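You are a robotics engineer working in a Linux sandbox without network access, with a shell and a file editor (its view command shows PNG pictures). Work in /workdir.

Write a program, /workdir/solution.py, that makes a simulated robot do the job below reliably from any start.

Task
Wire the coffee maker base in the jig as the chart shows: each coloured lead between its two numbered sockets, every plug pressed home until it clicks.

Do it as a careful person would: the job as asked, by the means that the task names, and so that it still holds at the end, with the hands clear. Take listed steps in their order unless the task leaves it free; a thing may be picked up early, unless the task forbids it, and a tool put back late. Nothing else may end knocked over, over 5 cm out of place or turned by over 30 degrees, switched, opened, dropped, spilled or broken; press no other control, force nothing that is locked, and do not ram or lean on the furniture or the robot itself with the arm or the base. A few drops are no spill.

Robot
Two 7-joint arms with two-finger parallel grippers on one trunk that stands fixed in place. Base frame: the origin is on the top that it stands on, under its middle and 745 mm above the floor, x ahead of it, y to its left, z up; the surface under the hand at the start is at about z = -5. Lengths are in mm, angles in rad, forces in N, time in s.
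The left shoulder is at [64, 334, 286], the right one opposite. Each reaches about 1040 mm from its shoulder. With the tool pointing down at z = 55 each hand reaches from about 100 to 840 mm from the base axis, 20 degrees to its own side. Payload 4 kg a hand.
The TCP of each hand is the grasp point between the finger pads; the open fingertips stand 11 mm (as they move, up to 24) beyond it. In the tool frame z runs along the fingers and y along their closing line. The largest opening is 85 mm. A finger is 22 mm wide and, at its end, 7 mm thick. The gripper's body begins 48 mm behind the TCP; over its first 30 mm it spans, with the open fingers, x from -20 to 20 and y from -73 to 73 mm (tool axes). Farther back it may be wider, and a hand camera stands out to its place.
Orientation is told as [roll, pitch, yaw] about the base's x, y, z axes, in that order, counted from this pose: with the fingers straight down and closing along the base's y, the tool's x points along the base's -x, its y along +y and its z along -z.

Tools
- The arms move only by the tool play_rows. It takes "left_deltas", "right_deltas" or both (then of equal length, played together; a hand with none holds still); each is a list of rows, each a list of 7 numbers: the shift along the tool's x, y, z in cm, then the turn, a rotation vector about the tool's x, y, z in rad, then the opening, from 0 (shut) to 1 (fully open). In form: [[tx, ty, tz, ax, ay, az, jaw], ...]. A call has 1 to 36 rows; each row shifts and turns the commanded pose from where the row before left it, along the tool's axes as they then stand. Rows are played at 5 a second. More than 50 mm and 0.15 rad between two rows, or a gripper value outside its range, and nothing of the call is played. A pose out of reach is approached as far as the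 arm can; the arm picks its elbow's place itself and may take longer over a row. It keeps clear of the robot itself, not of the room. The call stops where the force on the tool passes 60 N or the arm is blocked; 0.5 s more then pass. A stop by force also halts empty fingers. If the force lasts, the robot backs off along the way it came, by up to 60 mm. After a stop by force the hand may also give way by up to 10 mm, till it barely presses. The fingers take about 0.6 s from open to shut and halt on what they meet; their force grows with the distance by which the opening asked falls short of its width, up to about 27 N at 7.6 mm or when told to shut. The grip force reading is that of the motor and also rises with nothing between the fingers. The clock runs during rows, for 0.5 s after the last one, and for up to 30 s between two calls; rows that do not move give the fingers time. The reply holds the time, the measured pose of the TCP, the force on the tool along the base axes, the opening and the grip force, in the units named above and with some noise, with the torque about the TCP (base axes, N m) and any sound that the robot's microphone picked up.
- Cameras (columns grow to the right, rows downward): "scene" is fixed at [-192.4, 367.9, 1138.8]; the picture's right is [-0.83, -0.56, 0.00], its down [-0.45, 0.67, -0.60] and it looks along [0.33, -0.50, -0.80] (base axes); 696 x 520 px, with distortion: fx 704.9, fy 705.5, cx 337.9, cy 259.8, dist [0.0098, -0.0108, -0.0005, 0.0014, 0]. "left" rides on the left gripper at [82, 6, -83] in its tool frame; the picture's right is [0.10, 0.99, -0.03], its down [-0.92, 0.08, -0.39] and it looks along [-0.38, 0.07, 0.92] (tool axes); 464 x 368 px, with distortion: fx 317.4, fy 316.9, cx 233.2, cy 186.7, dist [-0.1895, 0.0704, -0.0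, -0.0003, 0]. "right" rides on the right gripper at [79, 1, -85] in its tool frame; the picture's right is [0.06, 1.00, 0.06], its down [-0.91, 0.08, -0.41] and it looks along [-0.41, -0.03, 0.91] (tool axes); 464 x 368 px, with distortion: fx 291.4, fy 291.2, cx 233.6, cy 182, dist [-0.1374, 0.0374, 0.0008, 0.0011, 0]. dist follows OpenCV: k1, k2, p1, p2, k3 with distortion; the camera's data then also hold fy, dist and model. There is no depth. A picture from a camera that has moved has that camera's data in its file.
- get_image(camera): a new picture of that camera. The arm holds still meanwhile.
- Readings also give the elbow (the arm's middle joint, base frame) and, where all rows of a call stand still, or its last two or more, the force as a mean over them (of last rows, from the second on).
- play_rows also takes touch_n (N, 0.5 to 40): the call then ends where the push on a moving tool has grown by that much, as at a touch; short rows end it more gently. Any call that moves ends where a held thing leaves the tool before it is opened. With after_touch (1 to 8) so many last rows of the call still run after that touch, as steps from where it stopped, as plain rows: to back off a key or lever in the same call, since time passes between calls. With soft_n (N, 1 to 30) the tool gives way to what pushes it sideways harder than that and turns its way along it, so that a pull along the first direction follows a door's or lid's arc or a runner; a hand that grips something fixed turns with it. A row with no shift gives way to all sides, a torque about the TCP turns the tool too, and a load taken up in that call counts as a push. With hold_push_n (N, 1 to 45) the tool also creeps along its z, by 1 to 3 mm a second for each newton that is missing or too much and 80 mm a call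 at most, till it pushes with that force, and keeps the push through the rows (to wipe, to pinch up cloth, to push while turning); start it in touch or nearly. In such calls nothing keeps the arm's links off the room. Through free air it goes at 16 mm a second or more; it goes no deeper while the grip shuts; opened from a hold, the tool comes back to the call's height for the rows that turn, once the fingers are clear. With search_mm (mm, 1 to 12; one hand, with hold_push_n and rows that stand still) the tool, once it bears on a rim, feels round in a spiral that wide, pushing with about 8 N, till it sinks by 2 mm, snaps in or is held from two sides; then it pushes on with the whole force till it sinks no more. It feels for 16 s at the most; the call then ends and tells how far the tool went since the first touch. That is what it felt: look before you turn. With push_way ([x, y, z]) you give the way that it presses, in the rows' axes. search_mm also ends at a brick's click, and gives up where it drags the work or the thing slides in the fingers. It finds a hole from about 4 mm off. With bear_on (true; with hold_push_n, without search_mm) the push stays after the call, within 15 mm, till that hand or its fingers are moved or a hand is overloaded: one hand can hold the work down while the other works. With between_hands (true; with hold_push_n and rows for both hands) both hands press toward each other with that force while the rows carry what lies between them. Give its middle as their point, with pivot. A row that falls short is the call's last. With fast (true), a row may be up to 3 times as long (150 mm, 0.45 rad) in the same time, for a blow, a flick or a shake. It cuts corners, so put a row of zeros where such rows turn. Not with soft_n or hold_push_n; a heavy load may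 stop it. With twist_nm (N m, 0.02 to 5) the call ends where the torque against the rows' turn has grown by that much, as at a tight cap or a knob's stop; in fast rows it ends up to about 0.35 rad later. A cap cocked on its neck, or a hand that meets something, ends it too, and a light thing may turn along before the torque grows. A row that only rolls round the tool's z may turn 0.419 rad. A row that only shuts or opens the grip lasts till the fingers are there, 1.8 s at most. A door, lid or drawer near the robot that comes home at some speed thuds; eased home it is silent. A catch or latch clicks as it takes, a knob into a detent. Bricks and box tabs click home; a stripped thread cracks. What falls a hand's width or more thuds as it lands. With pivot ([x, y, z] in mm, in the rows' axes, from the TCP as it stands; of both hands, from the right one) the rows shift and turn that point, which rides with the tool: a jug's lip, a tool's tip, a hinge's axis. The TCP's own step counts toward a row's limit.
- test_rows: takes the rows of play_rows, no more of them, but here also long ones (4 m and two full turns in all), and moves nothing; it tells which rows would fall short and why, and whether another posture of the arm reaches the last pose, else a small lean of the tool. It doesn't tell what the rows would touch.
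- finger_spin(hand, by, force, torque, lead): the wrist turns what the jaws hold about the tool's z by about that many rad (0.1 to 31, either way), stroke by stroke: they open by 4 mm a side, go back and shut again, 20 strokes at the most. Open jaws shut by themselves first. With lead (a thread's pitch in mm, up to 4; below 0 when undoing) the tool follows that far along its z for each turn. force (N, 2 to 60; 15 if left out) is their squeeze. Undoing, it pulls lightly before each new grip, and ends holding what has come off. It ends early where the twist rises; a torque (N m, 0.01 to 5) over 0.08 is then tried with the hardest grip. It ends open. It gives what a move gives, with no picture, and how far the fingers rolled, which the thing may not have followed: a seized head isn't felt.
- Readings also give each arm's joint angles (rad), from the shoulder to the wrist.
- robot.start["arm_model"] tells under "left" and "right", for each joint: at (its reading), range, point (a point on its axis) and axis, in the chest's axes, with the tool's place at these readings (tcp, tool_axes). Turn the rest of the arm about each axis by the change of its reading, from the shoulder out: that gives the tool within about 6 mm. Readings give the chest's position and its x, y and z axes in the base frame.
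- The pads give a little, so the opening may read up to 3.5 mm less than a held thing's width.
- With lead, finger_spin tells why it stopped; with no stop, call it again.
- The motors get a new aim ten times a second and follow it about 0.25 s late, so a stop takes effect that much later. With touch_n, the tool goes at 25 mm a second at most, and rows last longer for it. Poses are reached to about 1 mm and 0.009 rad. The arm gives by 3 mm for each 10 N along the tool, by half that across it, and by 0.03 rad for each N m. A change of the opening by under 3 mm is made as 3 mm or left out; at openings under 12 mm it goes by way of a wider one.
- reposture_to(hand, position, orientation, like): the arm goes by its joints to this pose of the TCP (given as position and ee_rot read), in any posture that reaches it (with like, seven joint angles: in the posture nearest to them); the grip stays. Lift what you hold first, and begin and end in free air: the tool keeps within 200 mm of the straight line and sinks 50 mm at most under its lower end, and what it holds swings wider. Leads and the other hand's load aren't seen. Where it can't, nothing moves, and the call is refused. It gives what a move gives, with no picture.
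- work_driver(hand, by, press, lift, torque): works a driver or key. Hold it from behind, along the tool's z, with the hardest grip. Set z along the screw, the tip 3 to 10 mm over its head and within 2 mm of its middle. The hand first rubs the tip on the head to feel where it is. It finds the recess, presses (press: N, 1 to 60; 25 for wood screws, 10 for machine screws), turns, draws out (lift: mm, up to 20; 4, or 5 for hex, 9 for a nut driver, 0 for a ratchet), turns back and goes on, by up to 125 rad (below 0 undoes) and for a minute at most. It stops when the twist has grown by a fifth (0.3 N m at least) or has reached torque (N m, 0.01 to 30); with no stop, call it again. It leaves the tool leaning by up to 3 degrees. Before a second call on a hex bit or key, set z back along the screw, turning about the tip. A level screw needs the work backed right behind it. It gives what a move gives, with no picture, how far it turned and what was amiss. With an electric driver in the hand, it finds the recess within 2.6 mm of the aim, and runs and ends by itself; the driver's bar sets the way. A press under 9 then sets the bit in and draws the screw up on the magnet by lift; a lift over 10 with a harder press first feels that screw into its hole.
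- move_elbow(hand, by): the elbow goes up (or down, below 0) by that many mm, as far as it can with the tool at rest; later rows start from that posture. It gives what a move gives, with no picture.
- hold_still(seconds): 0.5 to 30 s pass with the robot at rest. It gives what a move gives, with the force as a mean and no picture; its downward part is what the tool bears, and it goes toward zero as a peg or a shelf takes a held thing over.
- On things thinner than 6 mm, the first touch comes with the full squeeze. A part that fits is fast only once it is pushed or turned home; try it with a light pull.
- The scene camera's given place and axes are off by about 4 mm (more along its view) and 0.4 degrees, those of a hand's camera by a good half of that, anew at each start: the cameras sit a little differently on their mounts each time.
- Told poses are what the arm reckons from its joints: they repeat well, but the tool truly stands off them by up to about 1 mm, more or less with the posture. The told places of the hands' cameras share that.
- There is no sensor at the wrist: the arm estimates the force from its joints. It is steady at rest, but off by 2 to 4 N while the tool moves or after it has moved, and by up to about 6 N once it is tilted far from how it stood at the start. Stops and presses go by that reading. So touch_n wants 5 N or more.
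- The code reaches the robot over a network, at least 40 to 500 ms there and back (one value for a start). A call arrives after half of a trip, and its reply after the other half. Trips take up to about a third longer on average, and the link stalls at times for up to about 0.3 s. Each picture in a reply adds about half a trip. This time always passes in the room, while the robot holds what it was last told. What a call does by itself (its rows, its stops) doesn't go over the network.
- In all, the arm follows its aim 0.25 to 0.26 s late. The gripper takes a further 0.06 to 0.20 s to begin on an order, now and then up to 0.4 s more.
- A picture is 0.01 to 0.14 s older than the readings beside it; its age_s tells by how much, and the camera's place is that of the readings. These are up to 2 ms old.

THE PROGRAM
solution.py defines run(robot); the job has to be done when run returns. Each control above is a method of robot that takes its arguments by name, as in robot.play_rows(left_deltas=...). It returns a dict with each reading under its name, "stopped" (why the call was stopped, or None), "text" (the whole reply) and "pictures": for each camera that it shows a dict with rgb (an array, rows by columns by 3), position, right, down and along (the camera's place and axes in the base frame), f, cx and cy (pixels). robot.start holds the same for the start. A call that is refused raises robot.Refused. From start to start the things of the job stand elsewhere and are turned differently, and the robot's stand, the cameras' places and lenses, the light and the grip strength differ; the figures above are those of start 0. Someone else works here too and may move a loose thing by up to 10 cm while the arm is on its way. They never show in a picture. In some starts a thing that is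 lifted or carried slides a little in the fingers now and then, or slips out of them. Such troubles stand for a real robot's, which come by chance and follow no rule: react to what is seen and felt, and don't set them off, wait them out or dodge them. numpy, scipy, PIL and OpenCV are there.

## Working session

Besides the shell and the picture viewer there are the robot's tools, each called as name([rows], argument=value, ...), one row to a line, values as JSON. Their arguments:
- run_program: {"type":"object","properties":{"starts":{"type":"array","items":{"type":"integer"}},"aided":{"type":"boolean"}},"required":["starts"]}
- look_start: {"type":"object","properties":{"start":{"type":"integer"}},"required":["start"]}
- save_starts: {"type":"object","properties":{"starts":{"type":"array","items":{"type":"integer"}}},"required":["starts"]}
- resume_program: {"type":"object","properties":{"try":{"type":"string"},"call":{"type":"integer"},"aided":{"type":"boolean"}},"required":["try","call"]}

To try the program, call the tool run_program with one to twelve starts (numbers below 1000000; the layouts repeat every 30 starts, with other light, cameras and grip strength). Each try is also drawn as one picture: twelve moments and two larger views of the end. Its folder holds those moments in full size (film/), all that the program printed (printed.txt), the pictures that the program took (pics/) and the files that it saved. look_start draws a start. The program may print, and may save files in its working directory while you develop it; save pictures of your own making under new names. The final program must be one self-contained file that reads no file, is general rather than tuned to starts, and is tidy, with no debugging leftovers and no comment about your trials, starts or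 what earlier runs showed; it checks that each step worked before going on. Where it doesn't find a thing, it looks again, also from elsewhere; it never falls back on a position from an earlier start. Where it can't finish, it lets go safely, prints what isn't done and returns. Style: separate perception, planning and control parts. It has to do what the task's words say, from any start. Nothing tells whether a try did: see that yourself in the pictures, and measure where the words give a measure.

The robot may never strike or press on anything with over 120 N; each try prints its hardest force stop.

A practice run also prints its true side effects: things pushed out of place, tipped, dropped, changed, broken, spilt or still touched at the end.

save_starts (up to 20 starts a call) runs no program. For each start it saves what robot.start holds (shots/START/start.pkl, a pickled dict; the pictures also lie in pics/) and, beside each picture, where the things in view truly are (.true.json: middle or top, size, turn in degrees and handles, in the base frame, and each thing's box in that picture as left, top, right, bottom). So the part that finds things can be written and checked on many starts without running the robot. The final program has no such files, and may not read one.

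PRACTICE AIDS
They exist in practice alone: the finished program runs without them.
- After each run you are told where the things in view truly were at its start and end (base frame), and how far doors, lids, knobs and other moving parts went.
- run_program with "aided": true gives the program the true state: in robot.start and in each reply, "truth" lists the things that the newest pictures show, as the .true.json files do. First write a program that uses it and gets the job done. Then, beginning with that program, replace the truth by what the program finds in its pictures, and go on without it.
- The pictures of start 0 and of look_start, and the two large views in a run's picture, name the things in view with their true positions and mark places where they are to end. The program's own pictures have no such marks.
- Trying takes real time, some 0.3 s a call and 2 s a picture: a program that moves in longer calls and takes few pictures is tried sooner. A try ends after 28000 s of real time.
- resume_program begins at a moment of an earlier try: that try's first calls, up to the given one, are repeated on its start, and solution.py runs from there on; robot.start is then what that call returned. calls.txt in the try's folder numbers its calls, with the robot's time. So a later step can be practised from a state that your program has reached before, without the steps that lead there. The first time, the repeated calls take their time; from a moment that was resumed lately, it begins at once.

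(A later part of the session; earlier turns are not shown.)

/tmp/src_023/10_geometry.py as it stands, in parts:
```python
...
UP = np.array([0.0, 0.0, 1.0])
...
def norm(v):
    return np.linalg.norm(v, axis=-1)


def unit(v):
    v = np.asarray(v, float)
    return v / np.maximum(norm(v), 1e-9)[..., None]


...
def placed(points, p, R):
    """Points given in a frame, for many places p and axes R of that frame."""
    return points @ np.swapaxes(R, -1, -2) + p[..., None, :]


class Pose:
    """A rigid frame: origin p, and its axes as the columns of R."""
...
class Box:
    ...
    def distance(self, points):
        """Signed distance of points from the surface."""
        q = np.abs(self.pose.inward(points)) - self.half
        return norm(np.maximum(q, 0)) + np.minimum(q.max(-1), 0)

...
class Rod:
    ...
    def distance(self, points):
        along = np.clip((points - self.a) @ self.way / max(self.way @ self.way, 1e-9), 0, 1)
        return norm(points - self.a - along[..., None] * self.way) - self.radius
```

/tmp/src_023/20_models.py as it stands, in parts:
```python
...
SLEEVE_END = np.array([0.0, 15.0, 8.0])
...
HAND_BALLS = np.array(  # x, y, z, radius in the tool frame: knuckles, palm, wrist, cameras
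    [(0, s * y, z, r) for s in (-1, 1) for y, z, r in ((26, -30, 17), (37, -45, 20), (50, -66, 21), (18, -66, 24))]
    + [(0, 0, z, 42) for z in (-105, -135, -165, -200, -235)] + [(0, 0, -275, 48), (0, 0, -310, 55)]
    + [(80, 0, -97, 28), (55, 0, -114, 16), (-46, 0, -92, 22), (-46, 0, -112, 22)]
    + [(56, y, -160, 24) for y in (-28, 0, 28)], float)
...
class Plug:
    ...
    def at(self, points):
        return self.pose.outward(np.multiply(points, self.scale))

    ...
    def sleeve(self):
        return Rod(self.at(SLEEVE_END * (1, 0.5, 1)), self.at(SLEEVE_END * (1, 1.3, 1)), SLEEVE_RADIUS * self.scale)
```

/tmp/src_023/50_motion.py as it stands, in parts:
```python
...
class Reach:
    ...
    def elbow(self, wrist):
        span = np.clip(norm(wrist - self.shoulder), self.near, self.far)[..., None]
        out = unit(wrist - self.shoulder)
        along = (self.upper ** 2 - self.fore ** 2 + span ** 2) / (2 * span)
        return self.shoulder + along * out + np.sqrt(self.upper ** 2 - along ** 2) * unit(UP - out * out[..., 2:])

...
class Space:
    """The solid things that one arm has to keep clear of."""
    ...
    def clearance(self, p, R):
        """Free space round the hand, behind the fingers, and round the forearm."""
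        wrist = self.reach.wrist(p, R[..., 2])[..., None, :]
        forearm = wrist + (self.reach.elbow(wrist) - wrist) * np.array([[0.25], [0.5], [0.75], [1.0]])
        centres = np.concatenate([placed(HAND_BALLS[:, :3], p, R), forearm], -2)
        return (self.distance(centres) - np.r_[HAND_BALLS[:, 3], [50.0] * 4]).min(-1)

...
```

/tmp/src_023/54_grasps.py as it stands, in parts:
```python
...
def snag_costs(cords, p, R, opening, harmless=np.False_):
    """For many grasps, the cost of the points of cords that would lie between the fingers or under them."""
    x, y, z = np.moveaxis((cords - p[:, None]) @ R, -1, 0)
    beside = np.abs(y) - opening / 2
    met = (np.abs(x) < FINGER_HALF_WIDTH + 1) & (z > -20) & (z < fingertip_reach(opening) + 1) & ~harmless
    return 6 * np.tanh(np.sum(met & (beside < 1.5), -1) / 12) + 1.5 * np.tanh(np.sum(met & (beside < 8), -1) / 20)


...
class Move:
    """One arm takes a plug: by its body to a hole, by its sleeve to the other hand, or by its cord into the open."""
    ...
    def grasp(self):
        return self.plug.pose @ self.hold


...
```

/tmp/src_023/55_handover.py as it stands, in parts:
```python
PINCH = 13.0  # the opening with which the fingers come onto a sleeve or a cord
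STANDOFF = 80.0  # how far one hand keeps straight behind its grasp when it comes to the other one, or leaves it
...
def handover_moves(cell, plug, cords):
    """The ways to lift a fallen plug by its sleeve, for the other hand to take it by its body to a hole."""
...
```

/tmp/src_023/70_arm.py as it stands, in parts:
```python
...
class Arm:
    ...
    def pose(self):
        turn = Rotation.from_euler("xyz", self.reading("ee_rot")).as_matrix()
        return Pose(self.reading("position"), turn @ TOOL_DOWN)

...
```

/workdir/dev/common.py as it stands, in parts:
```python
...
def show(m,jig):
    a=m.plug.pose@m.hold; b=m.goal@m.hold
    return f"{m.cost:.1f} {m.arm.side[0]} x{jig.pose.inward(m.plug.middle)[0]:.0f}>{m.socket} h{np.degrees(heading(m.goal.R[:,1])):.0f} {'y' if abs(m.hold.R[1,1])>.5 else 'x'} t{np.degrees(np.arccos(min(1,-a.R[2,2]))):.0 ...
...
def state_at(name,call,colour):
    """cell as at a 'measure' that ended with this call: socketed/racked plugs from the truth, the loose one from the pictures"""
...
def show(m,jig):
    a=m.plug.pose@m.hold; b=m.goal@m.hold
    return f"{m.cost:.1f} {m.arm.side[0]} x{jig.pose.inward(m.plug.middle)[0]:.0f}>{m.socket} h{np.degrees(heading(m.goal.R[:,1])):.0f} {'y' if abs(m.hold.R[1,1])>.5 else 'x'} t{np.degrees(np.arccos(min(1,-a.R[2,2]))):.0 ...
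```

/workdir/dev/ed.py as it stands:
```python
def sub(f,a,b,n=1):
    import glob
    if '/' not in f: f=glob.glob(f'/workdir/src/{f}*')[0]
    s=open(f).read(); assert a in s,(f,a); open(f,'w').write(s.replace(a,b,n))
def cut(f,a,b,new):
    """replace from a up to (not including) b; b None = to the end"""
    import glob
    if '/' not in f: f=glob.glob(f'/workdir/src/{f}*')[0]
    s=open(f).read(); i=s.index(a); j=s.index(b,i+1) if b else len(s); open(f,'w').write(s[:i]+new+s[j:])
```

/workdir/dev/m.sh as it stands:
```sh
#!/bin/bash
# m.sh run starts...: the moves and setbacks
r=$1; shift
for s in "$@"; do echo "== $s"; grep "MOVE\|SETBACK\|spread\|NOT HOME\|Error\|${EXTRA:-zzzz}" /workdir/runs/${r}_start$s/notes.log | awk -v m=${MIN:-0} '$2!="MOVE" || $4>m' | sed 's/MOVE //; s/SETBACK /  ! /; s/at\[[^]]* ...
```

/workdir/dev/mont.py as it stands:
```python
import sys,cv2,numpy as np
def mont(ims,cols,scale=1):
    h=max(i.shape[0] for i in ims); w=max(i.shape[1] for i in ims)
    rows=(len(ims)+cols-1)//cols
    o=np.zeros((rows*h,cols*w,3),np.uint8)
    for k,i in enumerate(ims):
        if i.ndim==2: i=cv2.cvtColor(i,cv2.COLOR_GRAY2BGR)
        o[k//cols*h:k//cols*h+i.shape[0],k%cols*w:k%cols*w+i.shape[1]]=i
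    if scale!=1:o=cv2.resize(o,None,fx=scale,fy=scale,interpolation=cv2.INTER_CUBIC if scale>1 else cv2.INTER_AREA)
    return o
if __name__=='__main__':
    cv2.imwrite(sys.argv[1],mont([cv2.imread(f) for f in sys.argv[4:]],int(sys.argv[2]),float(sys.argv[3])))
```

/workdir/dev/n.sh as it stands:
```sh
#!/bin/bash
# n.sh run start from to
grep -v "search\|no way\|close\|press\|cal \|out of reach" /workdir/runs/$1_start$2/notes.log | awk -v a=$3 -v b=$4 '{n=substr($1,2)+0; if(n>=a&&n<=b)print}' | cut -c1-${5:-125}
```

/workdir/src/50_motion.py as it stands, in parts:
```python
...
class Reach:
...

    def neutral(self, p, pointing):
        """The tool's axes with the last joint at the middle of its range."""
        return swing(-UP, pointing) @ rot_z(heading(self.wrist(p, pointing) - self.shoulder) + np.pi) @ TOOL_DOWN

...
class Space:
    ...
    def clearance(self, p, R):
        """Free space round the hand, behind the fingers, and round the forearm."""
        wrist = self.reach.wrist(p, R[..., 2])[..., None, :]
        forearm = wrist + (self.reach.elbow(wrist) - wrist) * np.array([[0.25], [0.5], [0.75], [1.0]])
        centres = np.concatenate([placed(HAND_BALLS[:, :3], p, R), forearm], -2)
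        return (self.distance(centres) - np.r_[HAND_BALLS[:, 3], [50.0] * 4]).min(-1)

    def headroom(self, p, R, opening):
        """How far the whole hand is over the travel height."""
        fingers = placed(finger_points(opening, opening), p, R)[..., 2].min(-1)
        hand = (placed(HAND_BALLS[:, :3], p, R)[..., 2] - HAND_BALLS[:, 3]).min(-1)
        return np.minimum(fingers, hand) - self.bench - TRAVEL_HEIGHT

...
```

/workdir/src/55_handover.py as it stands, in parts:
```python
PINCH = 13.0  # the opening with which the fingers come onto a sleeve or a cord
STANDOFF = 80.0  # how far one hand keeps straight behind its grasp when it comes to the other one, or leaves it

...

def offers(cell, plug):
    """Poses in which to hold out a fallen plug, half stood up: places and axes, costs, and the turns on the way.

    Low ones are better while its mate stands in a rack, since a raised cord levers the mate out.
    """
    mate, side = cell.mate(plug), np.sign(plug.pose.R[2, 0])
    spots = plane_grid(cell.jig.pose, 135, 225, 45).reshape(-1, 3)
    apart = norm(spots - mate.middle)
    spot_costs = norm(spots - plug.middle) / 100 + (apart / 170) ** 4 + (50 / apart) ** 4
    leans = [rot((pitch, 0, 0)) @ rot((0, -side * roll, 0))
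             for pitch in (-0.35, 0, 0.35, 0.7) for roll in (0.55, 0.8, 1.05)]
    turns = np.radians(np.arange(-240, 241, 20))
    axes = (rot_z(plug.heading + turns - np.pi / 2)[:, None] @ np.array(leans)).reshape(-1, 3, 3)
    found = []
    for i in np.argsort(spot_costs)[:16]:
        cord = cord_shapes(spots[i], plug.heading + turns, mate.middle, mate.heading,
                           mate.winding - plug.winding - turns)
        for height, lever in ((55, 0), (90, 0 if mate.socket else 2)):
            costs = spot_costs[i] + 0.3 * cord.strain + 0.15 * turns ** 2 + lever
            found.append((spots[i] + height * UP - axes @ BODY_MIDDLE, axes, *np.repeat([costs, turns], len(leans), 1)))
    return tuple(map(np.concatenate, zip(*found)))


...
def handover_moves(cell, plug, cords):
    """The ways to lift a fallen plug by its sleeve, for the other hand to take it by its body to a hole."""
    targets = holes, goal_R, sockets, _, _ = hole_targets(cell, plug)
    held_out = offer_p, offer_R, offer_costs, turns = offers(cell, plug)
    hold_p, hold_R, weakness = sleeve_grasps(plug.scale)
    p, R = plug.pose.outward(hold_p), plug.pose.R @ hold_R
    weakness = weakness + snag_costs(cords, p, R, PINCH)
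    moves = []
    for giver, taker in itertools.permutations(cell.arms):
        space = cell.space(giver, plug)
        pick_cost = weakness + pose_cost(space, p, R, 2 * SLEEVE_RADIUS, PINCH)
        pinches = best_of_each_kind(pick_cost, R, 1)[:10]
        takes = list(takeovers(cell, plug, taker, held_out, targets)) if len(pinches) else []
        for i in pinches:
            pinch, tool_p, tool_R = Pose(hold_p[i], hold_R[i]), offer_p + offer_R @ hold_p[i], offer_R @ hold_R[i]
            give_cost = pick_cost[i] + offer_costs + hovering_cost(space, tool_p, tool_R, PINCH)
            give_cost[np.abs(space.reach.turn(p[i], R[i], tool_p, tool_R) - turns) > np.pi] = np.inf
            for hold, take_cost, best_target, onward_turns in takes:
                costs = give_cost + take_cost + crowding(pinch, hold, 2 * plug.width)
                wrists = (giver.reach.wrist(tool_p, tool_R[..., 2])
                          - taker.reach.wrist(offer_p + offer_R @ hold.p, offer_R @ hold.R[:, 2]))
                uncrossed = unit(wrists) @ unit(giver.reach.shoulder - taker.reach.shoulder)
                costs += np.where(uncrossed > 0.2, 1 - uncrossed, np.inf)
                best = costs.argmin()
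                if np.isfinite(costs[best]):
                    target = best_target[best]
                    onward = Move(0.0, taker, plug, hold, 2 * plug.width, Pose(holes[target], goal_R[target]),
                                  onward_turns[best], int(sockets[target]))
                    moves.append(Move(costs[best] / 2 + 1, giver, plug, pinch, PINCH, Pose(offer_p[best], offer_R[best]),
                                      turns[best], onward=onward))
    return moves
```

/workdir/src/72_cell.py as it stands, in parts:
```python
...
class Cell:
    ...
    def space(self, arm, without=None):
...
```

```bash
cd /workdir; MIN=6.5 dev/m.sh 024 122 131 142 145 146 147 148 149 121 123 | cut -c1-150
```

```text
== 122
#128 red 6.9 l x-27>5 h-75 y t24/10 turn-84
#172   ! DROP 0.44 [-63.8 -97.8 132.3] 0.00
#174   ! dropped
#193 red 12.4 l x-68>0 h149 x t4/43 turn-40  r x-68>0 h165 x t60/40 turn16
#217   ! a red plug isn't held out as it should be
#240 red 12.8 l x-68>0 h147 x t8/10 turn-20  r x-68>0 h-150 x t57/30 turn63
== 131
#185 blue 10.8 l x76>2 h-135 x t0/0 turn130 spot[-125.0 250.0]
#193 spread True [-125.0 250.0 7.3]
#207   ! DROP 0.61 [0.1 83.8 120.1] 0.00
#209   ! dropped
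#243 blue 11.1 l x-102>0 h-166 x t9/40 turn160  r x-102>6 h150 x t90/0 turn-44
#250   ! the fingers met something beside a blue plug
#284 blue 10.4 r x-106>0 h-45 x t9/60 turn-60  l x-106>6 h0 x t90/0 turn45
#301   ! the left hand can't get to the other one
#316   ! a blue plug is no longer where it was
#421 blue 9.2 l x-106>0 h57 x t10/60 turn40  r x-106>6 h150 x t91/0 turn93
#488 blue 19.6 r x37>2 h-30 x t2/0 turn179 spot[150.0 250.0]
#491   ! moved
#520 blue 19.4 r x37>2 h-30 x t2/0 turn179 spot[150.0 250.0]
#528 spread True [150.0 250.0 7.3]
#558   ! a blue plug is no longer where it was
#580 blue 9.5 r x103>0 h-60 x t10/60 turn60  l x103>0 h-15 x t90/0 turn45
#583   ! moved
#600 blue 9.4 r x105>0 h-43 x t11/59 turn80  l x105>0 h0 x t89/0 turn43
#609   ! the fingers missed a blue plug
#625 blue 9.5 r x89>0 h-51 x t5/61 turn20  l x89>0 h0 x t91/0 turn51
#641   ! the left hand can't get to the other one
#682 blue 10.7 r x89>0 h-50 x t14/50 turn20  l x89>0 h0 x t89/0 turn50
#697   ! the left hand can't get to the other one
#719 blue 10.1 r x81>0 h-59 x t10/59 turn-20  l x81>0 h-90 x t90/0 turn-31
#728   ! the fingers missed a blue plug
#747 blue 7.2 r x84>0 h-56 x t12/65 turn140  l x84>6 h45 x t98/0 turn-259
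#773   ! a blue plug isn't held out as it should be
#797 blue 9.0 l x82>0 h55 x t20/50 turn60  r x82>0 h-15 x t91/0 turn-70
#813   ! the right hand can't get to the other one
== 142
#142 red 9.5 l x-73>4 h-90 y t30/30 turn-47
#181   ! DROP 0.79 [6.7 103.9 99.9] 0.00
#183   ! dropped
#202 blue 10.3 l x5>0 h120 y t23/60 turn4
== 145
#164   ! DROP 0.34 [-63.2 -121.7 136.9] 0.00
#166   ! dropped
#187 red 16.0 r x-98>0 h0 x t49/30 turn35
#220 red 6.9 l x-74>4 h-105 y t24/20 turn-82
== 146
#76   ! DROP 0.52 [-56.3 82.8 94.9] 0.00
#78   ! dropped
== 147
#134   ! DROP 0.94 [-28.0 -93.1 104.7] 0.00
#136   ! dropped
#155 red 10.7 r x-43>0 h-131 x t21/34 turn-80  l x-43>5 h-105 x t55/10 turn26
#209 red 6.8 r x-76>4 h-120 y t20/20 turn-63
== 148
#235   ! DROP 0.72 [-9.9 -55.4 111.9] 0.00
#237   ! dropped
#323 green 9.3 r x-24>0 h-121 x t29/57 turn40  l x-24>7 h-150 x t91/0 turn-29
== 149
#173   ! DROP 0.25 [20.0 151.1 98.7] 0.00
#175   ! dropped
#200 blue 12.5 l x72>2 h-135 x t0/0 turn123 spot[-125.0 250.0]
#208 spread True [-125.0 250.0 7.0]
#246 blue 9.9 r x-108>0 h-180 x t1/57 turn-80  l x-108>0 h-150 x t89/10 turn30
#263   ! the left hand can't get to the other one
#288 blue 10.9 r x-108>0 h-177 x t6/49 turn-80  l x-108>0 h-150 x t87/0 turn27
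#340 blue 9.1 r x-73>6 h150 x t20/0 turnNone
== 121
#183   ! DROP 0.47 [14.3 127.8 99.5] 0.00
#185   ! dropped
#210 blue 12.3 l x73>2 h-150 x t0/0 turn94 spot[-125.0 250.0]
#218 spread True [-125.0 250.0 7.1]
#253 blue 9.9 r x-110>0 h-179 x t3/57 turn-60  l x-110>0 h-150 x t91/10 turn29
#269   ! the left hand can't get to the other one
#294 blue 11.2 r x-109>0 h-158 x t10/57 turn-40  l x-109>0 h-150 x t89/10 turn8
#344 blue 22.0 l x-77>0 h-15 x t0/0 turn105 s28 to[-17.9 173.5]
#367   ! a blue plug is no longer where it was
#406 blue 12.0 r x43>0 h-70 x t11/51 turn-40  l x43>0 h-135 x t90/0 turn-65
#409   ! moved
#447   ! a green plug is no longer where it was
#471 green 9.3 l x59>0 h76 x t12/56 turn-100  r x59>7 h-45 x t92/0 turn239
#474   ! moved
#491 green 9.4 l x65>0 h78 x t12/53 turn-100  r x65>7 h-45 x t93/0 turn237
#500   ! the fingers missed a green plug
#518 green 9.6 r x70>0 h-130 x t10/63 turn60  l x70>7 h-90 x t93/0 turn40
#530   ! the right hand didn't arrive (stopped in row 5 (right hand): the force on the tool passed its li
#558 green 10.2 l x74>0 h76 x t21/62 turn-80  r x74>7 h-45 x t91/0 turn239
#626 blue 10.4 l x47>0 h-175 x t10/53 turn-140  r x47>6 h-30 x t89/0 turn145
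#635   ! the fingers missed a blue plug
#651 blue 10.7 l x48>0 h-167 x t8/43 turn220  r x48>6 h135 x t88/0 turn-58
#675   ! a blue plug isn't held out as it should be
#700   ! a blue plug is no longer where it was
#722 blue 9.7 l x43>0 h61 x t9/50 turn40  r x43>6 h135 x t87/0 turn74
== 123
#93   ! DROP 0.90 [-48.8 86.6 134.4] 0.00
#95   ! dropped
```

```bash
cd /workdir && f(){ sed -n "$2,$3p" runs/024_start$1/calls.log | sed -E 's/ [0-9]+s t=/ /; s/\(1 is at the shoulder\)//; s/hand would fall short: row [0-9, ]*//' | cut -c1-${4:-190}; echo; }; f 131 293 300; f 131 634 640; f 131 807 812; f 149 256 261; f 121 526 531 260
```

```text
#293 593.7 play_rows right 6 {'touch_n': 13.0} p[176.5, 68.5, 57.3] F[-1.7, -0.8, -2.5] w6.5 q[1.14, 0.69, -0.38, 1.88, 0.58, 0.76, -2.43] 
#294 601.6 play_rows right 36 {'touch_n': 13.0} p[349.4, 35.9, 65.2] F[-0.7, 1.2, -0.1] w6.5 q[-0.23, 1.43, -1.13, 1.6, 0.22, 0.91, -1.4] 
#295 602.7 play_rows right 2 {'touch_n': 13.0} p[350.6, 35.6, 64.9] F[2.0, 0.0, 0.9] w6.5 q[-0.23, 1.44, -1.14, 1.6, 0.22, 0.92, -1.39] 
#296 604.0 play_rows right 3  p[351.3, 36.3, 65.0] F[0.4, 0.4, 0.9] w6.5 q[-0.23, 1.44, -1.14, 1.59, 0.22, 0.92, -1.39] 
#297 604.0 test_rows left 20  
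#298 610.0 play_rows right 26  p[176.7, 69.2, 65.9] F[-0.5, -0.4, -0.2] w6.5 q[1.14, 0.67, -0.38, 1.88, 0.55, 0.78, -2.4] 
#299 612.6 play_rows right 11 {'touch_n': 10.0} p[175.7, 68.8, 39.3] F[-2.4, -1.8, 0.7] w6.5 q[1.15, 0.72, -0.36, 1.89, 0.6, 0.72, -2.44] ["stopped in row 9 (right hand): the force on the to
#300 614.1 play_rows right 2  p[175.9, 69.1, 39.2] F[-2.9, -0.8, -0.3] w15.0 q[1.15, 0.72, -0.36, 1.89, 0.6, 0.72, -2.45] 

#634 1289.5 play_rows right 18 {'touch_n': 13.0} p[367.7, 59.3, 115.8] F[-1.9, -0.7, 0.5] w6.5 q[1.11, 0.62, 0.24, 1.68, -0.08, 0.8, -0.02] 
#635 1295.5 play_rows right 27 {'touch_n': 13.0} p[353.1, -9.1, 116.3] F[0.5, 1.5, 0.4] w6.5 q[-0.08, 1.04, -0.56, 1.65, -0.52, 1.12, 1.81] 
#636 1297.0 play_rows right 4  p[353.2, -9.1, 98.6] F[1.8, 0.1, 1.1] w6.5 q[-0.08, 1.07, -0.55, 1.65, -0.51, 1.1, 1.83] 
#637 1297.0 test_rows left 20  
#638 1303.7 play_rows right 29  p[367.2, 59.5, 65.5] F[0.0, 0.2, 0.6] w6.5 q[1.09, 0.7, 0.22, 1.72, -0.1, 0.68, -0.0] 
#639 1306.3 play_rows right 12 {'touch_n': 10.0} p[366.9, 59.1, 40.2] F[-0.5, 0.1, 0.8] w6.5 q[1.08, 0.75, 0.21, 1.74, -0.11, 0.62, -0.0] ["stopped in row 10 (right hand): the force on the t
#640 1307.6 play_rows right 2  p[367.2, 59.3, 40.1] F[-0.3, 1.3, -0.2] w15.0 q[1.09, 0.75, 0.22, 1.74, -0.11, 0.62, -0.01] 

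#807 1656.3 play_rows left 25 {'touch_n': 13.0} p[309.5, -8.5, 121.7] F[1.3, -2.2, -2.0] w6.8 q[-0.34, 1.14, -1.17, 1.96, 0.22, 0.61, 1.5] 
#808 1657.8 play_rows left 4  p[308.9, -8.1, 100.2] F[1.6, -2.6, -1.4] w6.8 q[-0.32, 1.18, -1.14, 1.96, 0.24, 0.58, 1.52] 
#809 1657.8 test_rows right 30  
#810 1664.5 play_rows left 29  p[365.1, 60.0, 66.6] F[-0.6, 0.1, 0.3] w6.8 q[0.64, 0.64, -0.48, 2.08, 1.07, 0.73, 0.78] 
#811 1667.1 play_rows left 12 {'touch_n': 10.0} p[365.5, 60.3, 40.1] F[0.4, 1.3, -0.1] w6.8 q[0.67, 0.7, -0.43, 2.09, 1.15, 0.68, 0.68] ["stopped in row 10 (left hand): the force on the tool
#812 1668.3 play_rows left 2  p[365.6, 60.2, 40.0] F[0.4, 0.9, -0.1] w15.0 q[0.67, 0.7, -0.43, 2.09, 1.15, 0.68, 0.68] 

#256 539.4 play_rows right 35 {'touch_n': 13.0} p[236.9, -18.8, 115.7] F[0.6, 1.2, -2.1] w6.4 q[-2.37, -0.9, -2.36, 2.22, -1.26, 1.61, 0.71] 
#257 540.9 play_rows right 4  p[236.5, -18.7, 103.7] F[3.0, 1.3, -0.4] w6.4 q[-2.37, -0.93, -2.37, 2.22, -1.28, 1.61, 0.74] 
#258 540.9 test_rows left 21  
#259 549.1 play_rows right 36  p[169.8, 72.1, 44.9] F[-0.1, 0.8, 1.5] w6.4 q[-1.34, -0.8, -2.29, 1.94, -0.86, 0.81, 0.96] 
#260 550.1 play_rows right 1  p[169.7, 72.4, 45.3] F[-0.1, 0.8, 1.6] w6.4 q[-1.34, -0.8, -2.29, 1.94, -0.86, 0.81, 0.96] 
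#261 552.4 play_rows right 8 {'touch_n': 10.0} p[170.0, 72.4, 19.1] F[-1.6, -2.2, 9.6] w6.4 q[-1.37, -0.85, -2.34, 1.96, -0.93, 0.75, 1.01] 

#526 1076.8 test_rows right 20  
#527 1078.8 play_rows right 18 {'touch_n': 13.0} p[365.8, -338.5, 57.4] F[0.3, -0.4, 1.7] w2.1 q[0.03, 0.52, 0.27, 2.24, -0.52, 0.56, -0.79] ['stops so far: 1, the hardest at 70 N', 'stopped in row 5 (right hand): the force on the tool passed its limit at 70 N
#528 1080.1 play_rows right 9 {'touch_n': 10.0} p[365.1, -339.4, 55.9] F[0.1, -1.8, -0.3] w1.8 q[0.03, 0.52, 0.27, 2.23, -0.52, 0.56, -0.79] ['stops so far: 1, the hardest at 70 N', "stopped in row 3 (right hand): the force on the tool changed by as much as wa
#529 1081.4 play_rows right 2  p[365.3, -338.3, 55.7] F[-0.4, -0.4, -0.4] w12.9 q[0.03, 0.53, 0.27, 2.23, -0.52, 0.56, -0.79] ['stops so far: 1, the hardest at 70 N']
#530 1083.4 play_rows right 6  p[364.9, -338.5, 121.8] F[0.6, 1.1, -2.7] w12.9 q[0.12, 0.36, 0.37, 2.17, -0.38, 0.77, -0.95] ['stops so far: 1, the hardest at 70 N']
#531 1085.5 play_rows right 7  p[364.6, -339.3, 339.6] F[0.7, -0.7, -1.0] w12.9 q[0.21, 0.04, 0.41, 1.73, -0.16, 1.47, -1.25] ['stops so far: 1, the hardest at 70 N']
```

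```bash
cd /workdir && f(){ sed -n "$2,$3p" runs/024_start$1/calls.log | sed -E 's/ [0-9]+s t=/ /; s/\(1 is at the shoulder\)//; s/hand would fall short: row [0-9, ]*//' | cut -c1-${4:-150}; echo; }; f 121 519 525; dev/n.sh 024 121 470 530 170 | grep -v -E "close|search" | cut -c1-170;  dev/n.sh 024 131 579 610 170 | grep -v -E "close|search" | cut -c1-170; dev/n.sh 024 131 718 728 170 | grep -v -E "close|search" | cut -c1-170; dev/n.sh 024 121 625 635 170 | grep -v -E "close|search" | cut -c1-170;cat dev/t20.py dev/t24.py
```

```text
#519 1063.4 play_rows right 17  p[365.2, -335.1, 121.6] F[0.7, 0.0, 0.1] w12.9 q[0.11, 0.36, 0.36, 2.17, -0.39, 0.77, -0.94] 
#520 1065.1 play_rows right 5  p[365.0, -335.4, 67.4] F[-0.7, 1.5, -0.3] w12.9 q[0.04, 0.49, 0.28, 2.23, -0.51, 0.6, -0.81] 
#521 1065.1 get_image None 0 {'camera': 'right'} 
#522 1067.2 play_rows right 4 {'touch_n': 10.0} p[364.2, -335.5, 55.4] F[-2.8, 0.8, 2.6] w12.9 q[0.02, 0.52, 0.26, 2.24, -0.54, 0.56, -0.78] 
#523 1069.3 play_rows right 7 {'touch_n': 10.0} p[364.5, -334.9, 46.3] F[0.0, -0.7, 1.9] w12.9 q[0.01, 0.55, 0.24, 2.24, -0.56, 0.53, -0.76] 
#524 1070.8 play_rows right 4 {'touch_n': 10.0} p[364.0, -335.4, 41.4] F[0.2, 1.2, 1.9] w12.9 q[0.0, 0.56, 0.23, 2.25, -0.57, 0.51, -0.75] 
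#525 1076.8 play_rows right 2  p[362.4, -336.1, 42.9] F[-3.6, -0.9, 6.6] w6.3 q[0.0, 0.56, 0.23, 2.25, -0.57, 0.51, -0.75] 

#471 MOVE green 9.3 l x59>0 h76 x t12/56 turn-100 at[86.0 -128.6 83.5] then 0.0 r x59>7 h-45 x t92/0 turn239
#474 entry (0.33 0.84 [-0.4 -5.6 0.9] 0.04) err[-5.1 0.7 0.5] yaw-1 tilt92/90
#474 SETBACK moved
#490 measure left 5 0.42 0.04 4.00 err[0.06 -0.00 0.89] yaw0 tilt93/90
#491 MOVE green 9.4 l x65>0 h78 x t12/53 turn-100 at[85.8 -128.7 83.5] then 0.0 r x65>7 h-45 x t93/0 turn237
#494 entry (0.25 0.60 [0.2 2.3 1.0] 0.09) err[-2.9 -0.0 0.9] yaw0 tilt93/90
#498 grip 1.80 14.20 [-1.2 -0.6 8.8] [42.4] err[-6.9 -0.0 0.9] yaw0 tilt93/90
#500 SETBACK the fingers missed a green plug
#517 measure right 5 0.42 0.04 3.94 err[-0.54 0.57 0.80] yaw0 tilt93/91
#518 MOVE green 9.6 r x70>0 h-130 x t10/63 turn60 at[92.3 -140.5 82.0] then 0.0 l x70>7 h-90 x t93/0 turn40
#521 entry (0.34 0.98 [-0.20 0.09 0.64] 0.06) err[-0.54 0.57 0.80] yaw0 tilt93/91
#525 grip 6.30 14.20 [-3.6 -0.9 6.6] [43.1] err[-1.5 0.6 -0.2] yaw0 tilt93/77
#530 SETBACK the right hand didn't arrive (stopped in row 5 (right hand): the force on the tool passed its limit at 70 N (the readings are from after the stop); the comma
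#579 measure right 5 0.23 0.04 3.99 err[-0.43 -0.60 0.98] yaw-0 tilt90/90
#580 MOVE blue 9.5 r x103>0 h-60 x t10/60 turn60 at[98.5 182.3 85.3] then 0.0 l x103>0 h-15 x t90/0 turn45
#583 entry (0.14 1.00 [2.0 -3.1 -0.4] 0.04) err[-1.4 -3.6 1.0] yaw2 tilt90/90
#583 SETBACK moved
#599 measure right 5 0.22 0.03 4.00 err[0.01 -0.33 0.93] yaw-0 tilt89/90
#600 MOVE blue 9.4 r x105>0 h-43 x t11/59 turn80 at[98.3 181.7 84.7] then 0.0 l x105>0 h0 x t89/0 turn43
#607 grip 0.00 14.65 [-1.9 -0.3 2.2] [46.3] err[-2.0 -14.3 -1.1] yaw6 tilt89/74
#609 SETBACK the fingers missed a blue plug
#718 measure right 5 0.20 0.03 4.00 err[0.48 -0.49 1.01] yaw-0 tilt90/90
#719 MOVE blue 10.1 r x81>0 h-59 x t10/59 turn-20 at[87.9 127.7 83.5] then 0.0 l x81>0 h-90 x t90/0 turn-31
#722 entry (0.15 0.91 [0.5 0.2 -1.3] 0.02) err[0.48 -0.49 1.01] yaw-0 tilt90/90
#726 grip 1.70 14.65 [0.8 1.2 9.1] [56.4] err[-1.5 -3.5 0.0] yaw-1 tilt90/90
#728 SETBACK the fingers missed a blue plug
#625 measure left 5 0.40 0.05 3.82 err[0.47 -0.52 0.41] yaw1 tilt89/90
#626 MOVE blue 10.4 l x47>0 h-175 x t10/53 turn-140 at[39.6 141.5 84.7] then 0.0 r x47>6 h-30 x t89/0 turn145
#629 entry (0.15 0.71 [0.6 2.2 0.3] 0.07) err[-1.5 -0.5 0.4] yaw-1 tilt89/90
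#633 grip 3.50 14.21 [0.8 1.1 9.3] [6.1] err[-4.5 -0.5 0.4] yaw-2 tilt89/90
#635 SETBACK the fingers missed a blue plug
exec(open('/workdir/dev/common.py').read())
a=sys.argv[1:]; ims=[]
for i in range(0,len(a),3):
    for f in sorted(glob.glob(f'/workdir/runs/{a[i]}/v*.pkl')):
        n=int(f[-8:-4])
        if int(a[i+1])<=n<=int(a[i+2]):
            im=np.ascontiguousarray(pickle.load(open(f,'rb'))['pic']['rgb']); cv2.putText(im,str(n),(4,24),0,.8,(255,255,0),2); ims.append(im)
save('m1',mont(ims,min(len(ims),3 if len(ims)<=6 else 4),.8 if len(ims)<=6 else .65))
# crops round a point: t24.py run x y z from to [more groups]
exec(open('/workdir/dev/common.py').read())
a=sys.argv[1:]; ims=[]; HALF=float(__import__('os').environ.get('H',32))
for i in range(0,len(a),6):
    P=np.array(a[i+1:i+4],float); row=[]
    for f in sorted(glob.glob(f'/workdir/runs/{a[i]}/v*.pkl')):
        n=int(f[-8:-4])
        if int(a[i+4])<=n<=int(a[i+5]):
            x=pickle.load(open(f,'rb')); m=Mount(); m.twist=x['twist']; v=View(x['pic'],m,Pose(x['p'],x['R']),x['w'])
            px=v.project(P)
            if not(0<px[0]<464 and 0<px[1]<368): continue
            fr=Pose(P,swing(v.pose.R[:,2],unit(P-v.pose.p))@v.pose.R)
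            im=np.ascontiguousarray((255*(sample(v.rgb,v.project(plane_grid(fr,HALF,HALF,HALF/100)))/255.)**.75).astype(np.uint8)); cv2.putText(im,str(n),(2,14),0,.5,(255,255,0),1); row.append((norm(P-v.pose.p)+300*unit(v.pose.p-P)[2]+200*(not v.shows(P)),n,im))
    row=[r[2] for r in sorted(sorted(row,key=lambda r:r[0])[:6],key=lambda r:r[1])]; ims+=row+[np.zeros_like(row[0])]*(6-len(row))
save('m1',mont(ims,6,1))
```

```bash
cd /workdir && H=45 OMP_NUM_THREADS=1 python3 dev/t24.py 024_start121 358 -350 32 505 521 024_start121 358 -350 32 535 560 024_start121 345 -20 32 612 629  024_start131 365 75 8 586 603 024_start131 365 60 8 706 722
```

```text
(no output)
```

View /workdir/dev/m1.png

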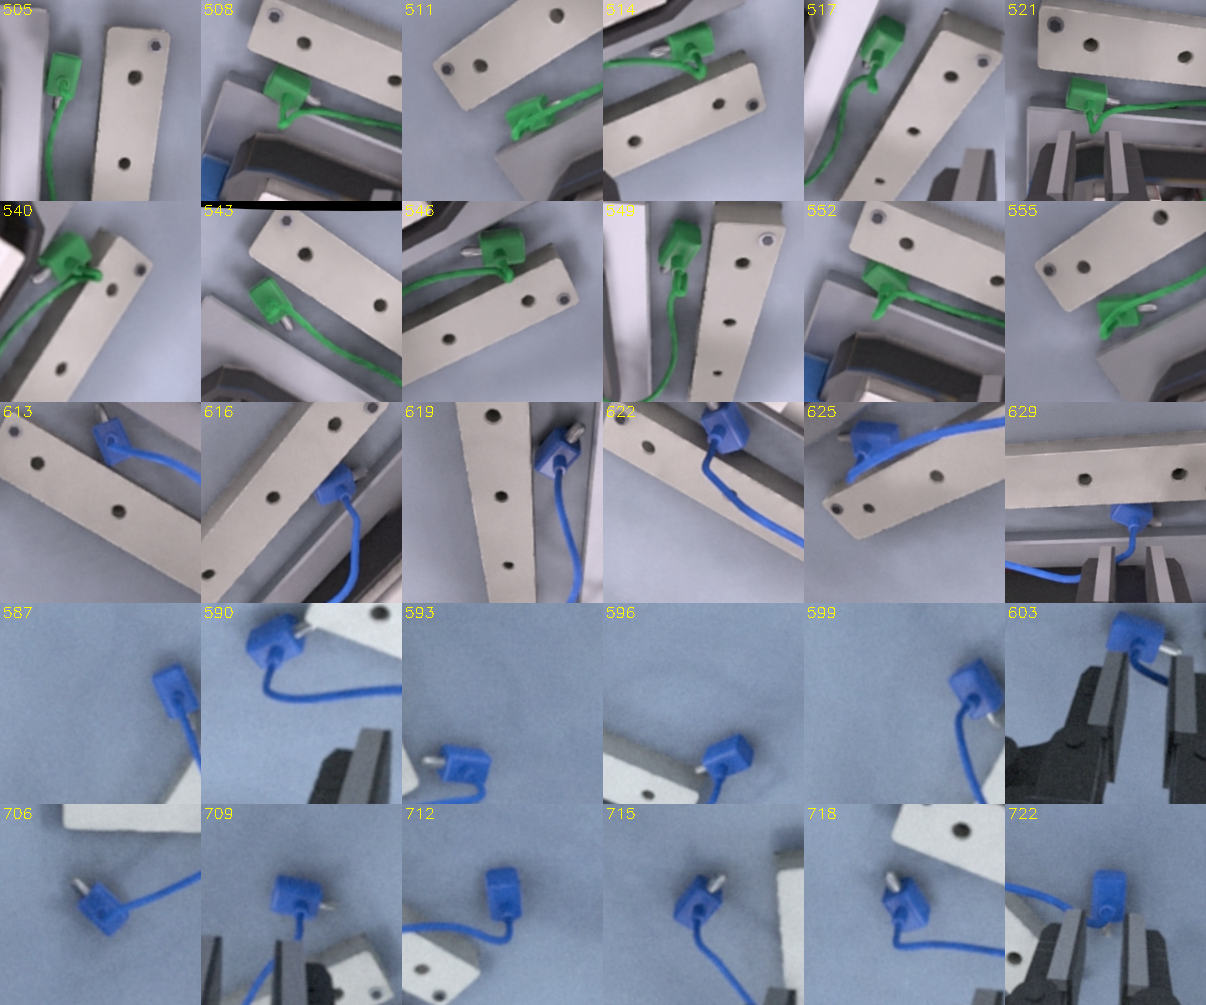

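```bash
cd /workdir && ls shots | tr '\n' ' '; cat > dev/t46.py <<'E'
exec(open('/workdir/dev/common.py').read())
a=sys.argv[1:]
for name,call,c in zip(a[::3],a[1::3],a[2::3]):
    cell,plug,cords,cord=state_at(name,int(call),c)
    t=time.time(); M=sorted(handover_moves(cell,plug,cords),key=lambda m:m.cost); print(name,call,'sleeve z',plug.pose.R[2,1].round(2),len(M),round(time.time()-t,1))
    for m in M[:3]:
        g=m.arm; g.aim=m.goal@m.hold; g.opening=0; cell.link.readings[g.side+'_width']=6
        sp=cell.space(m.onward.arm,plug); so=m.goal@m.onward.hold@Pose(-STANDOFF*UP); gr=m.goal@m.onward.hold
        cl=[Space(sp.reach,-999,[],[s]).clearance(so.p,so.R) for s in sp.room]
        print('  ',show(m,cell.jig),'| clr %.0f %.0f'%(sp.clearance(so.p,so.R),sp.clearance(gr.p,gr.R)),np.argmin(cl),len(cl),'snag %.1f'%snag_costs(cords,m.grasp.p[None],m.grasp.R[None],PINCH)[0])
        g.opening=85
E
OMP_NUM_THREADS=1 python3 dev/t46.py 024_start131 283 blue 024_start131 624 blue 024_start131 796 blue 024_start149 245 blue & OMP_NUM_THREADS=1 python3 dev/t46.py 024_start131 718 blue 024_start121 625 blue 024_start121 517 green 023_start137 245 blue 023_start144 260 blue > /tmp/o2; wait; cat /tmp/o2
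```

```text
0 1 10 11 12 13 14 15 16 17 18 19 2 20 21 22 23 24 25 26 27 28 29 3 30 32 35 36 37 38 4 5 6 60 61 7 8 9 024_start131 718 sleeve z 1.0 95 5.3
   8.9 l x81>0 h-179 x t10/42 turn-140 at[ 40. 185.  83.] then 0.0 r x81>6 h-30 x t90/0 turn149 | clr 69 29 43 44 snag 7.5
   9.6 l x81>0 h-179 x t10/42 turn-140 at[ 40. 185.  83.] then 0.0 r x81>6 h-45 x t100/10 turn134 | clr 6 30 43 44 snag 7.5
   9.7 l x81>0 h-179 x t10/42 turn-140 at[ 40. 185.  83.] then 0.0 r x81>6 h-30 x t90/0 turn149 | clr 66 31 43 44 snag 7.5
024_start121 625 sleeve z 1.0 85 4.9
   11.8 l x47>0 h165 x t10/53 turn200 at[42. 53. 85.] then 0.0 r x47>0 h165 x t89/0 turn0 | clr 71 24 43 44 snag 7.5
   11.8 l x47>0 h165 x t10/53 turn200 at[42. 53. 85.] then 0.0 r x47>0 h165 x t89/0 turn0 | clr 69 25 43 44 snag 7.5
   11.9 l x47>0 h165 x t10/53 turn200 at[42. 53. 85.] then 0.0 r x47>0 h165 x t99/10 turn0 | clr 39 26 43 44 snag 7.5
024_start121 517 sleeve z 1.0 107 5.3
   9.4 l x70>0 h70 x t11/56 turn-100 at[  42. -128.   83.] then 0.0 r x70>7 h-45 x t93/0 turn245 | clr 9 21 39 44 snag 7.5
   9.4 l x70>0 h70 x t11/57 turn-100 at[  42. -128.   83.] then 0.0 r x70>7 h-45 x t93/0 turn245 | clr 9 21 39 44 snag 7.5
   9.5 l x70>0 h70 x t11/56 turn-100 at[  42. -128.   83.] then 0.0 r x70>7 h-45 x t93/0 turn245 | clr 9 21 39 44 snag 7.5
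023_start137 245 sleeve z 0.11 144 8.3
   8.8 l x119>0 h179 x t4/44 turn0.0 at[ 89. 187.  83.] then 0.0 r x119>6 h75 x t89/0 turn-104 | clr 69 8 22 44 snag 7.5
   9.1 l x119>0 h179 x t7/48 turn0.0 at[ 89. 187.  83.] then 0.0 r x119>6 h75 x t89/0 turn-104 | clr 66 3 22 44 snag 7.5
   9.2 l x119>0 h179 x t4/49 turn0.0 at[ 41. 188.  85.] then 0.0 r x119>6 h75 x t89/0 turn-104 | clr 69 8 18 44 snag 7.5
023_start144 260 sleeve z -0.01 92 6.2
   9.9 r x120>0 h-167 x t10/57 turn-20 at[ 89. 174.  82.] then 0.0 l x120>6 h60 x t90/0 turn-133 | clr 40 10 42 44 snag 7.5
   9.9 r x120>0 h173 x t1/48 turn-40 at[ 87. 173.  83.] then 0.0 l x120>6 h60 x t90/0 turn-113 | clr 8 4 42 44 snag 7.5
   10.2 r x120>0 h173 x t1/48 turn-40 at[ 87. 173.  83.] then 0.0 l x120>6 h60 x t90/0 turn-113 | clr 5 5 42 44 snag 7.5Traceback (most recent call last):
  File "/workdir/dev/t46.py", line 4, in <module>
    cell,plug,cords,cord=state_at(name,int(call),c)
                         ~~~~~~~~^^^^^^^^^^^^^^^^^^
  File "<string>", line 87, in state_at
IndexError: list index out of range
```

```bash
cd /workdir && python3 - <<'E'
exec(open('dev/ed.py').read())
sub('50','''    def neutral(self, p, pointing):''','''    def balls(self, p, R):
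        """The centres and radii of balls that fill the hand, behind the fingers, and the forearm."""
        wrist = self.wrist(p, R[..., 2])[..., None, :]
        forearm = wrist + (self.elbow(wrist) - wrist) * np.array([[0.25], [0.5], [0.75], [1.0]])
        return np.concatenate([placed(HAND_BALLS[:, :3], p, R), forearm], -2), np.r_[HAND_BALLS[:, 3], [50.0] * 4]

    def neutral(self, p, pointing):''')
cut('50','''        """Free space round the hand, behind''','''    def headroom''','''        centres, radii = self.reach.balls(p, R)
        return (self.distance(centres) - radii).min(-1)

''')
sub('55','''def offers(cell, plug):''','''def elbowing(first, second):
    """The cost of the nearness of two arms, given as balls, in many postures."""
    gaps = norm(first[0][:, :, None] - second[0][:, None]) - first[1][:, None] - second[1]
    return 10 * np.exp(-gaps.min((1, 2)) / 15)


def pinch_costs(plug, cords, p, R):
    """The cost of the cords in the way of many pinches on a sleeve. A finger on its own cord would drag the plug off."""
    own = norm(cords - plug.at(SLEEVE_END)) < 25
    between = np.abs((cords - p[:, None]) @ R)[..., 1] < PINCH / 2 - 1
    return snag_costs(cords, p, R, PINCH, own & between)


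def offers(cell, plug):''')
sub('55','weakness + snag_costs(cords, p, R, PINCH)','weakness + pinch_costs(plug, cords, p, R)')
cut('55','''                wrists = (giver''','''                if np.isfinite(costs[best])''','''                other_R = offer_R @ hold.R
                other_p = offer_p + offer_R @ hold.p - STANDOFF * other_R[..., 2]
                wrists = giver.reach.wrist(tool_p, tool_R[..., 2]) - taker.reach.wrist(other_p, other_R[..., 2])
                uncrossed = unit(wrists) @ unit(giver.reach.shoulder - taker.reach.shoulder)
                costs += np.where(uncrossed > 0.2, 1 - uncrossed, np.inf)
                few = np.argsort(costs)[:40]
                costs[few] += elbowing(giver.reach.balls(tool_p[few], tool_R[few]),
                                       taker.reach.balls(other_p[few], other_R[few]))
                best = few[costs[few].argmin()]
''')
sub('55','''                    moves.append(Move(costs[best] / 2 + 1, giver, plug, pinch, PINCH, Pose(offer_p[best], offer_R[best]),
                                      turns[best], onward=onward))''','''                    moves.append(Move(costs[best] / 2 + HANDING, giver, plug, pinch, PINCH,
                                      Pose(offer_p[best], offer_R[best]), turns[best], onward=onward))''')
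sub('55','''STANDOFF = 80.0''','''HANDING = 4.0  # the cost of needing both hands
STANDOFF = 80.0''')
s=open('dev/t46.py').read().replace("snag_costs(cords,m.grasp.p[None],m.grasp.R[None],PINCH)","pinch_costs(plug,cords,m.grasp.p[None],m.grasp.R[None])").replace('M[:3]','M[:2]'); open('dev/t46.py','w').write(s)
E
OMP_NUM_THREADS=1 python3 dev/t46.py  024_start131 624 blue 024_start131 796 blue 024_start149 245 blue 023_start120 238 brown 023_start129 240 red 023_start130 292 red & OMP_NUM_THREADS=1 python3 dev/t46.py 024_start131 718 blue 024_start121 625 blue 024_start121 517 green 023_start137 245 blue 023_start144 260 blue 023_start132 257 brown > /tmp/o2; wait; cat /tmp/o2
```

```text
024_start131 624 sleeve z 0.97 161 7.1
   8.3 r x89>0 h-51 x t8/60 turn20 at[ 52. 182.  83.] then 0.0 l x89>6 h-15 x t91/0 turn36 | clr -6 28 4 44 snag 0.6
   8.6 l x89>0 h69 x t8/41 turn140 at[ 87. 142.  83.] then 0.0 r x89>6 h45 x t91/0 turn-24 | clr 88 28 15 44 snag 0.6
024_start131 796 sleeve z 1.0 120 6.3
   8.2 l x82>0 h-165 x t10/40 turn-160 at[ 39. 186.  85.] then 0.0 r x82>6 h-30 x t91/0 turn135 | clr 29 23 43 44 snag 0.0
   8.3 l x82>0 h-165 x t11/43 turn-160 at[ 39. 186.  85.] then 0.0 r x82>6 h-30 x t91/0 turn135 | clr 29 23 43 44 snag 0.0
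024_start149 245 sleeve z -0.01 118 6.0
   9.2 r x-108>0 h-180 x t1/57 turn-80 at[-50. 128.  85.] then 0.0 l x-108>6 h150 x t89/0 turn-30 | clr 24 4 40 44 snag 0.0
   9.3 r x-108>0 h-160 x t11/60 turn-60 at[ -4. 129.  83.] then 0.0 l x-108>6 h150 x t89/0 turn-50 | clr 39 10 40 44 snag 0.0
023_start120 238 sleeve z 0.02 145 7.4
   9.1 r x-48>0 h-178 x t2/57 turn-80 at[-49. 128.  85.] then 0.0 l x-48>1 h150 x t90/10 turn-32 | clr -12 9 40 44 snag 0.0
   9.2 r x-48>0 h-178 x t2/57 turn-80 at[ -4. 128.  85.] then 0.0 l x-48>1 h150 x t89/0 turn-32 | clr 23 3 40 44 snag 0.0
023_start129 240 sleeve z 0.0 77 5.1
   11.1 r x-52>0 h145 x t29/62 turn-100 at[  39. -142.   85.] then 0.0 l x-52>4 h-135 x t91/0 turn80 | clr 19 20 43 44 snag 0.0
   11.2 r x-52>0 h145 x t31/60 turn-100 at[  41. -142.   85.] then 0.0 l x-52>4 h-135 x t91/0 turn80 | clr 26 23 42 44 snag 0.0
023_start130 292 sleeve z 1.0 101 4.3
   8.6 r x59>0 h29 x t30/41 turn60 at[  52. -137.   83.] then 0.0 l x59>4 h-15 x t92/0 turn-44 | clr 14 5 5 44 snag 0.0
   8.9 r x59>0 h9 x t19/47 turn40 at[   6. -185.   83.] then 0.0 l x59>4 h-15 x t92/0 turn-24 | clr 30 27 4 44 snag 0.0
024_start131 718 sleeve z 1.0 120 6.5
   7.9 l x81>0 h-159 x t10/40 turn-120 at[ 39. 186.  85.] then 0.0 r x81>6 h-30 x t90/0 turn129 | clr 10 28 43 44 snag 0.0
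   7.9 l x81>0 h-159 x t10/41 turn-120 at[ 39. 186.  85.] then 0.0 r x81>6 h-30 x t90/0 turn129 | clr 10 26 43 44 snag 0.0
024_start121 625 sleeve z 1.0 4 4.6
   16.9 r x47>0 h-75 x t11/60 turn-40 at[ 42. 128.  83.] then 0.0 l x47>0 h150 x t89/0 turnNone | clr 9 21 40 44 snag 3.7
   17.0 r x47>0 h-75 x t11/60 turn-40 at[ 42. 128.  83.] then 0.0 l x47>0 h150 x t89/0 turnNone | clr 7 18 40 44 snag 3.7
024_start121 517 sleeve z 1.0 84 5.7
   9.2 l x70>0 h70 x t22/58 turn-100 at[  -3. -128.   83.] then 0.0 r x70>7 h-45 x t93/0 turn245 | clr 9 21 39 44 snag 0.2
   9.2 r x70>0 h-50 x t12/51 turn140 at[ 98. -46.  83.] then 0.0 l x70>7 h-15 x t93/0 turn35 | clr 26 15 5 44 snag 0.1
023_start137 245 sleeve z 0.11 144 9.3
   8.1 l x119>0 h179 x t4/44 turn0.0 at[ 89. 187.  83.] then 0.0 r x119>6 h75 x t89/0 turn-104 | clr 69 8 22 44 snag 0.0
   8.4 l x119>0 h179 x t7/48 turn0.0 at[ 89. 187.  83.] then 0.0 r x119>6 h75 x t89/0 turn-104 | clr 66 3 22 44 snag 0.0
023_start144 260 sleeve z -0.01 92 7.1
   9.2 r x120>0 h-167 x t10/57 turn-20 at[ 89. 174.  82.] then 0.0 l x120>6 h60 x t90/0 turn-133 | clr 40 10 42 44 snag 0.0
   9.2 r x120>0 h173 x t1/48 turn-40 at[ 87. 173.  83.] then 0.0 l x120>6 h60 x t90/0 turn-113 | clr 8 4 42 44 snag 0.0
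023_start132 257 sleeve z 0.16 151 6.1
   10.2 l x-48>0 h-1 x t2/65 turn80 at[ -3. 140.  82.] then 0.0 r x-48>1 h30 x t88/0 turn31 | clr 69 8 22 44 snag 0.0
   10.5 l x-48>0 h59 x t11/28 turn140 at[-6. 51. 85.] then 0.0 r x-48>1 h105 x t88/0 turn46 | clr 30 15 43 44 snag 0.0
```

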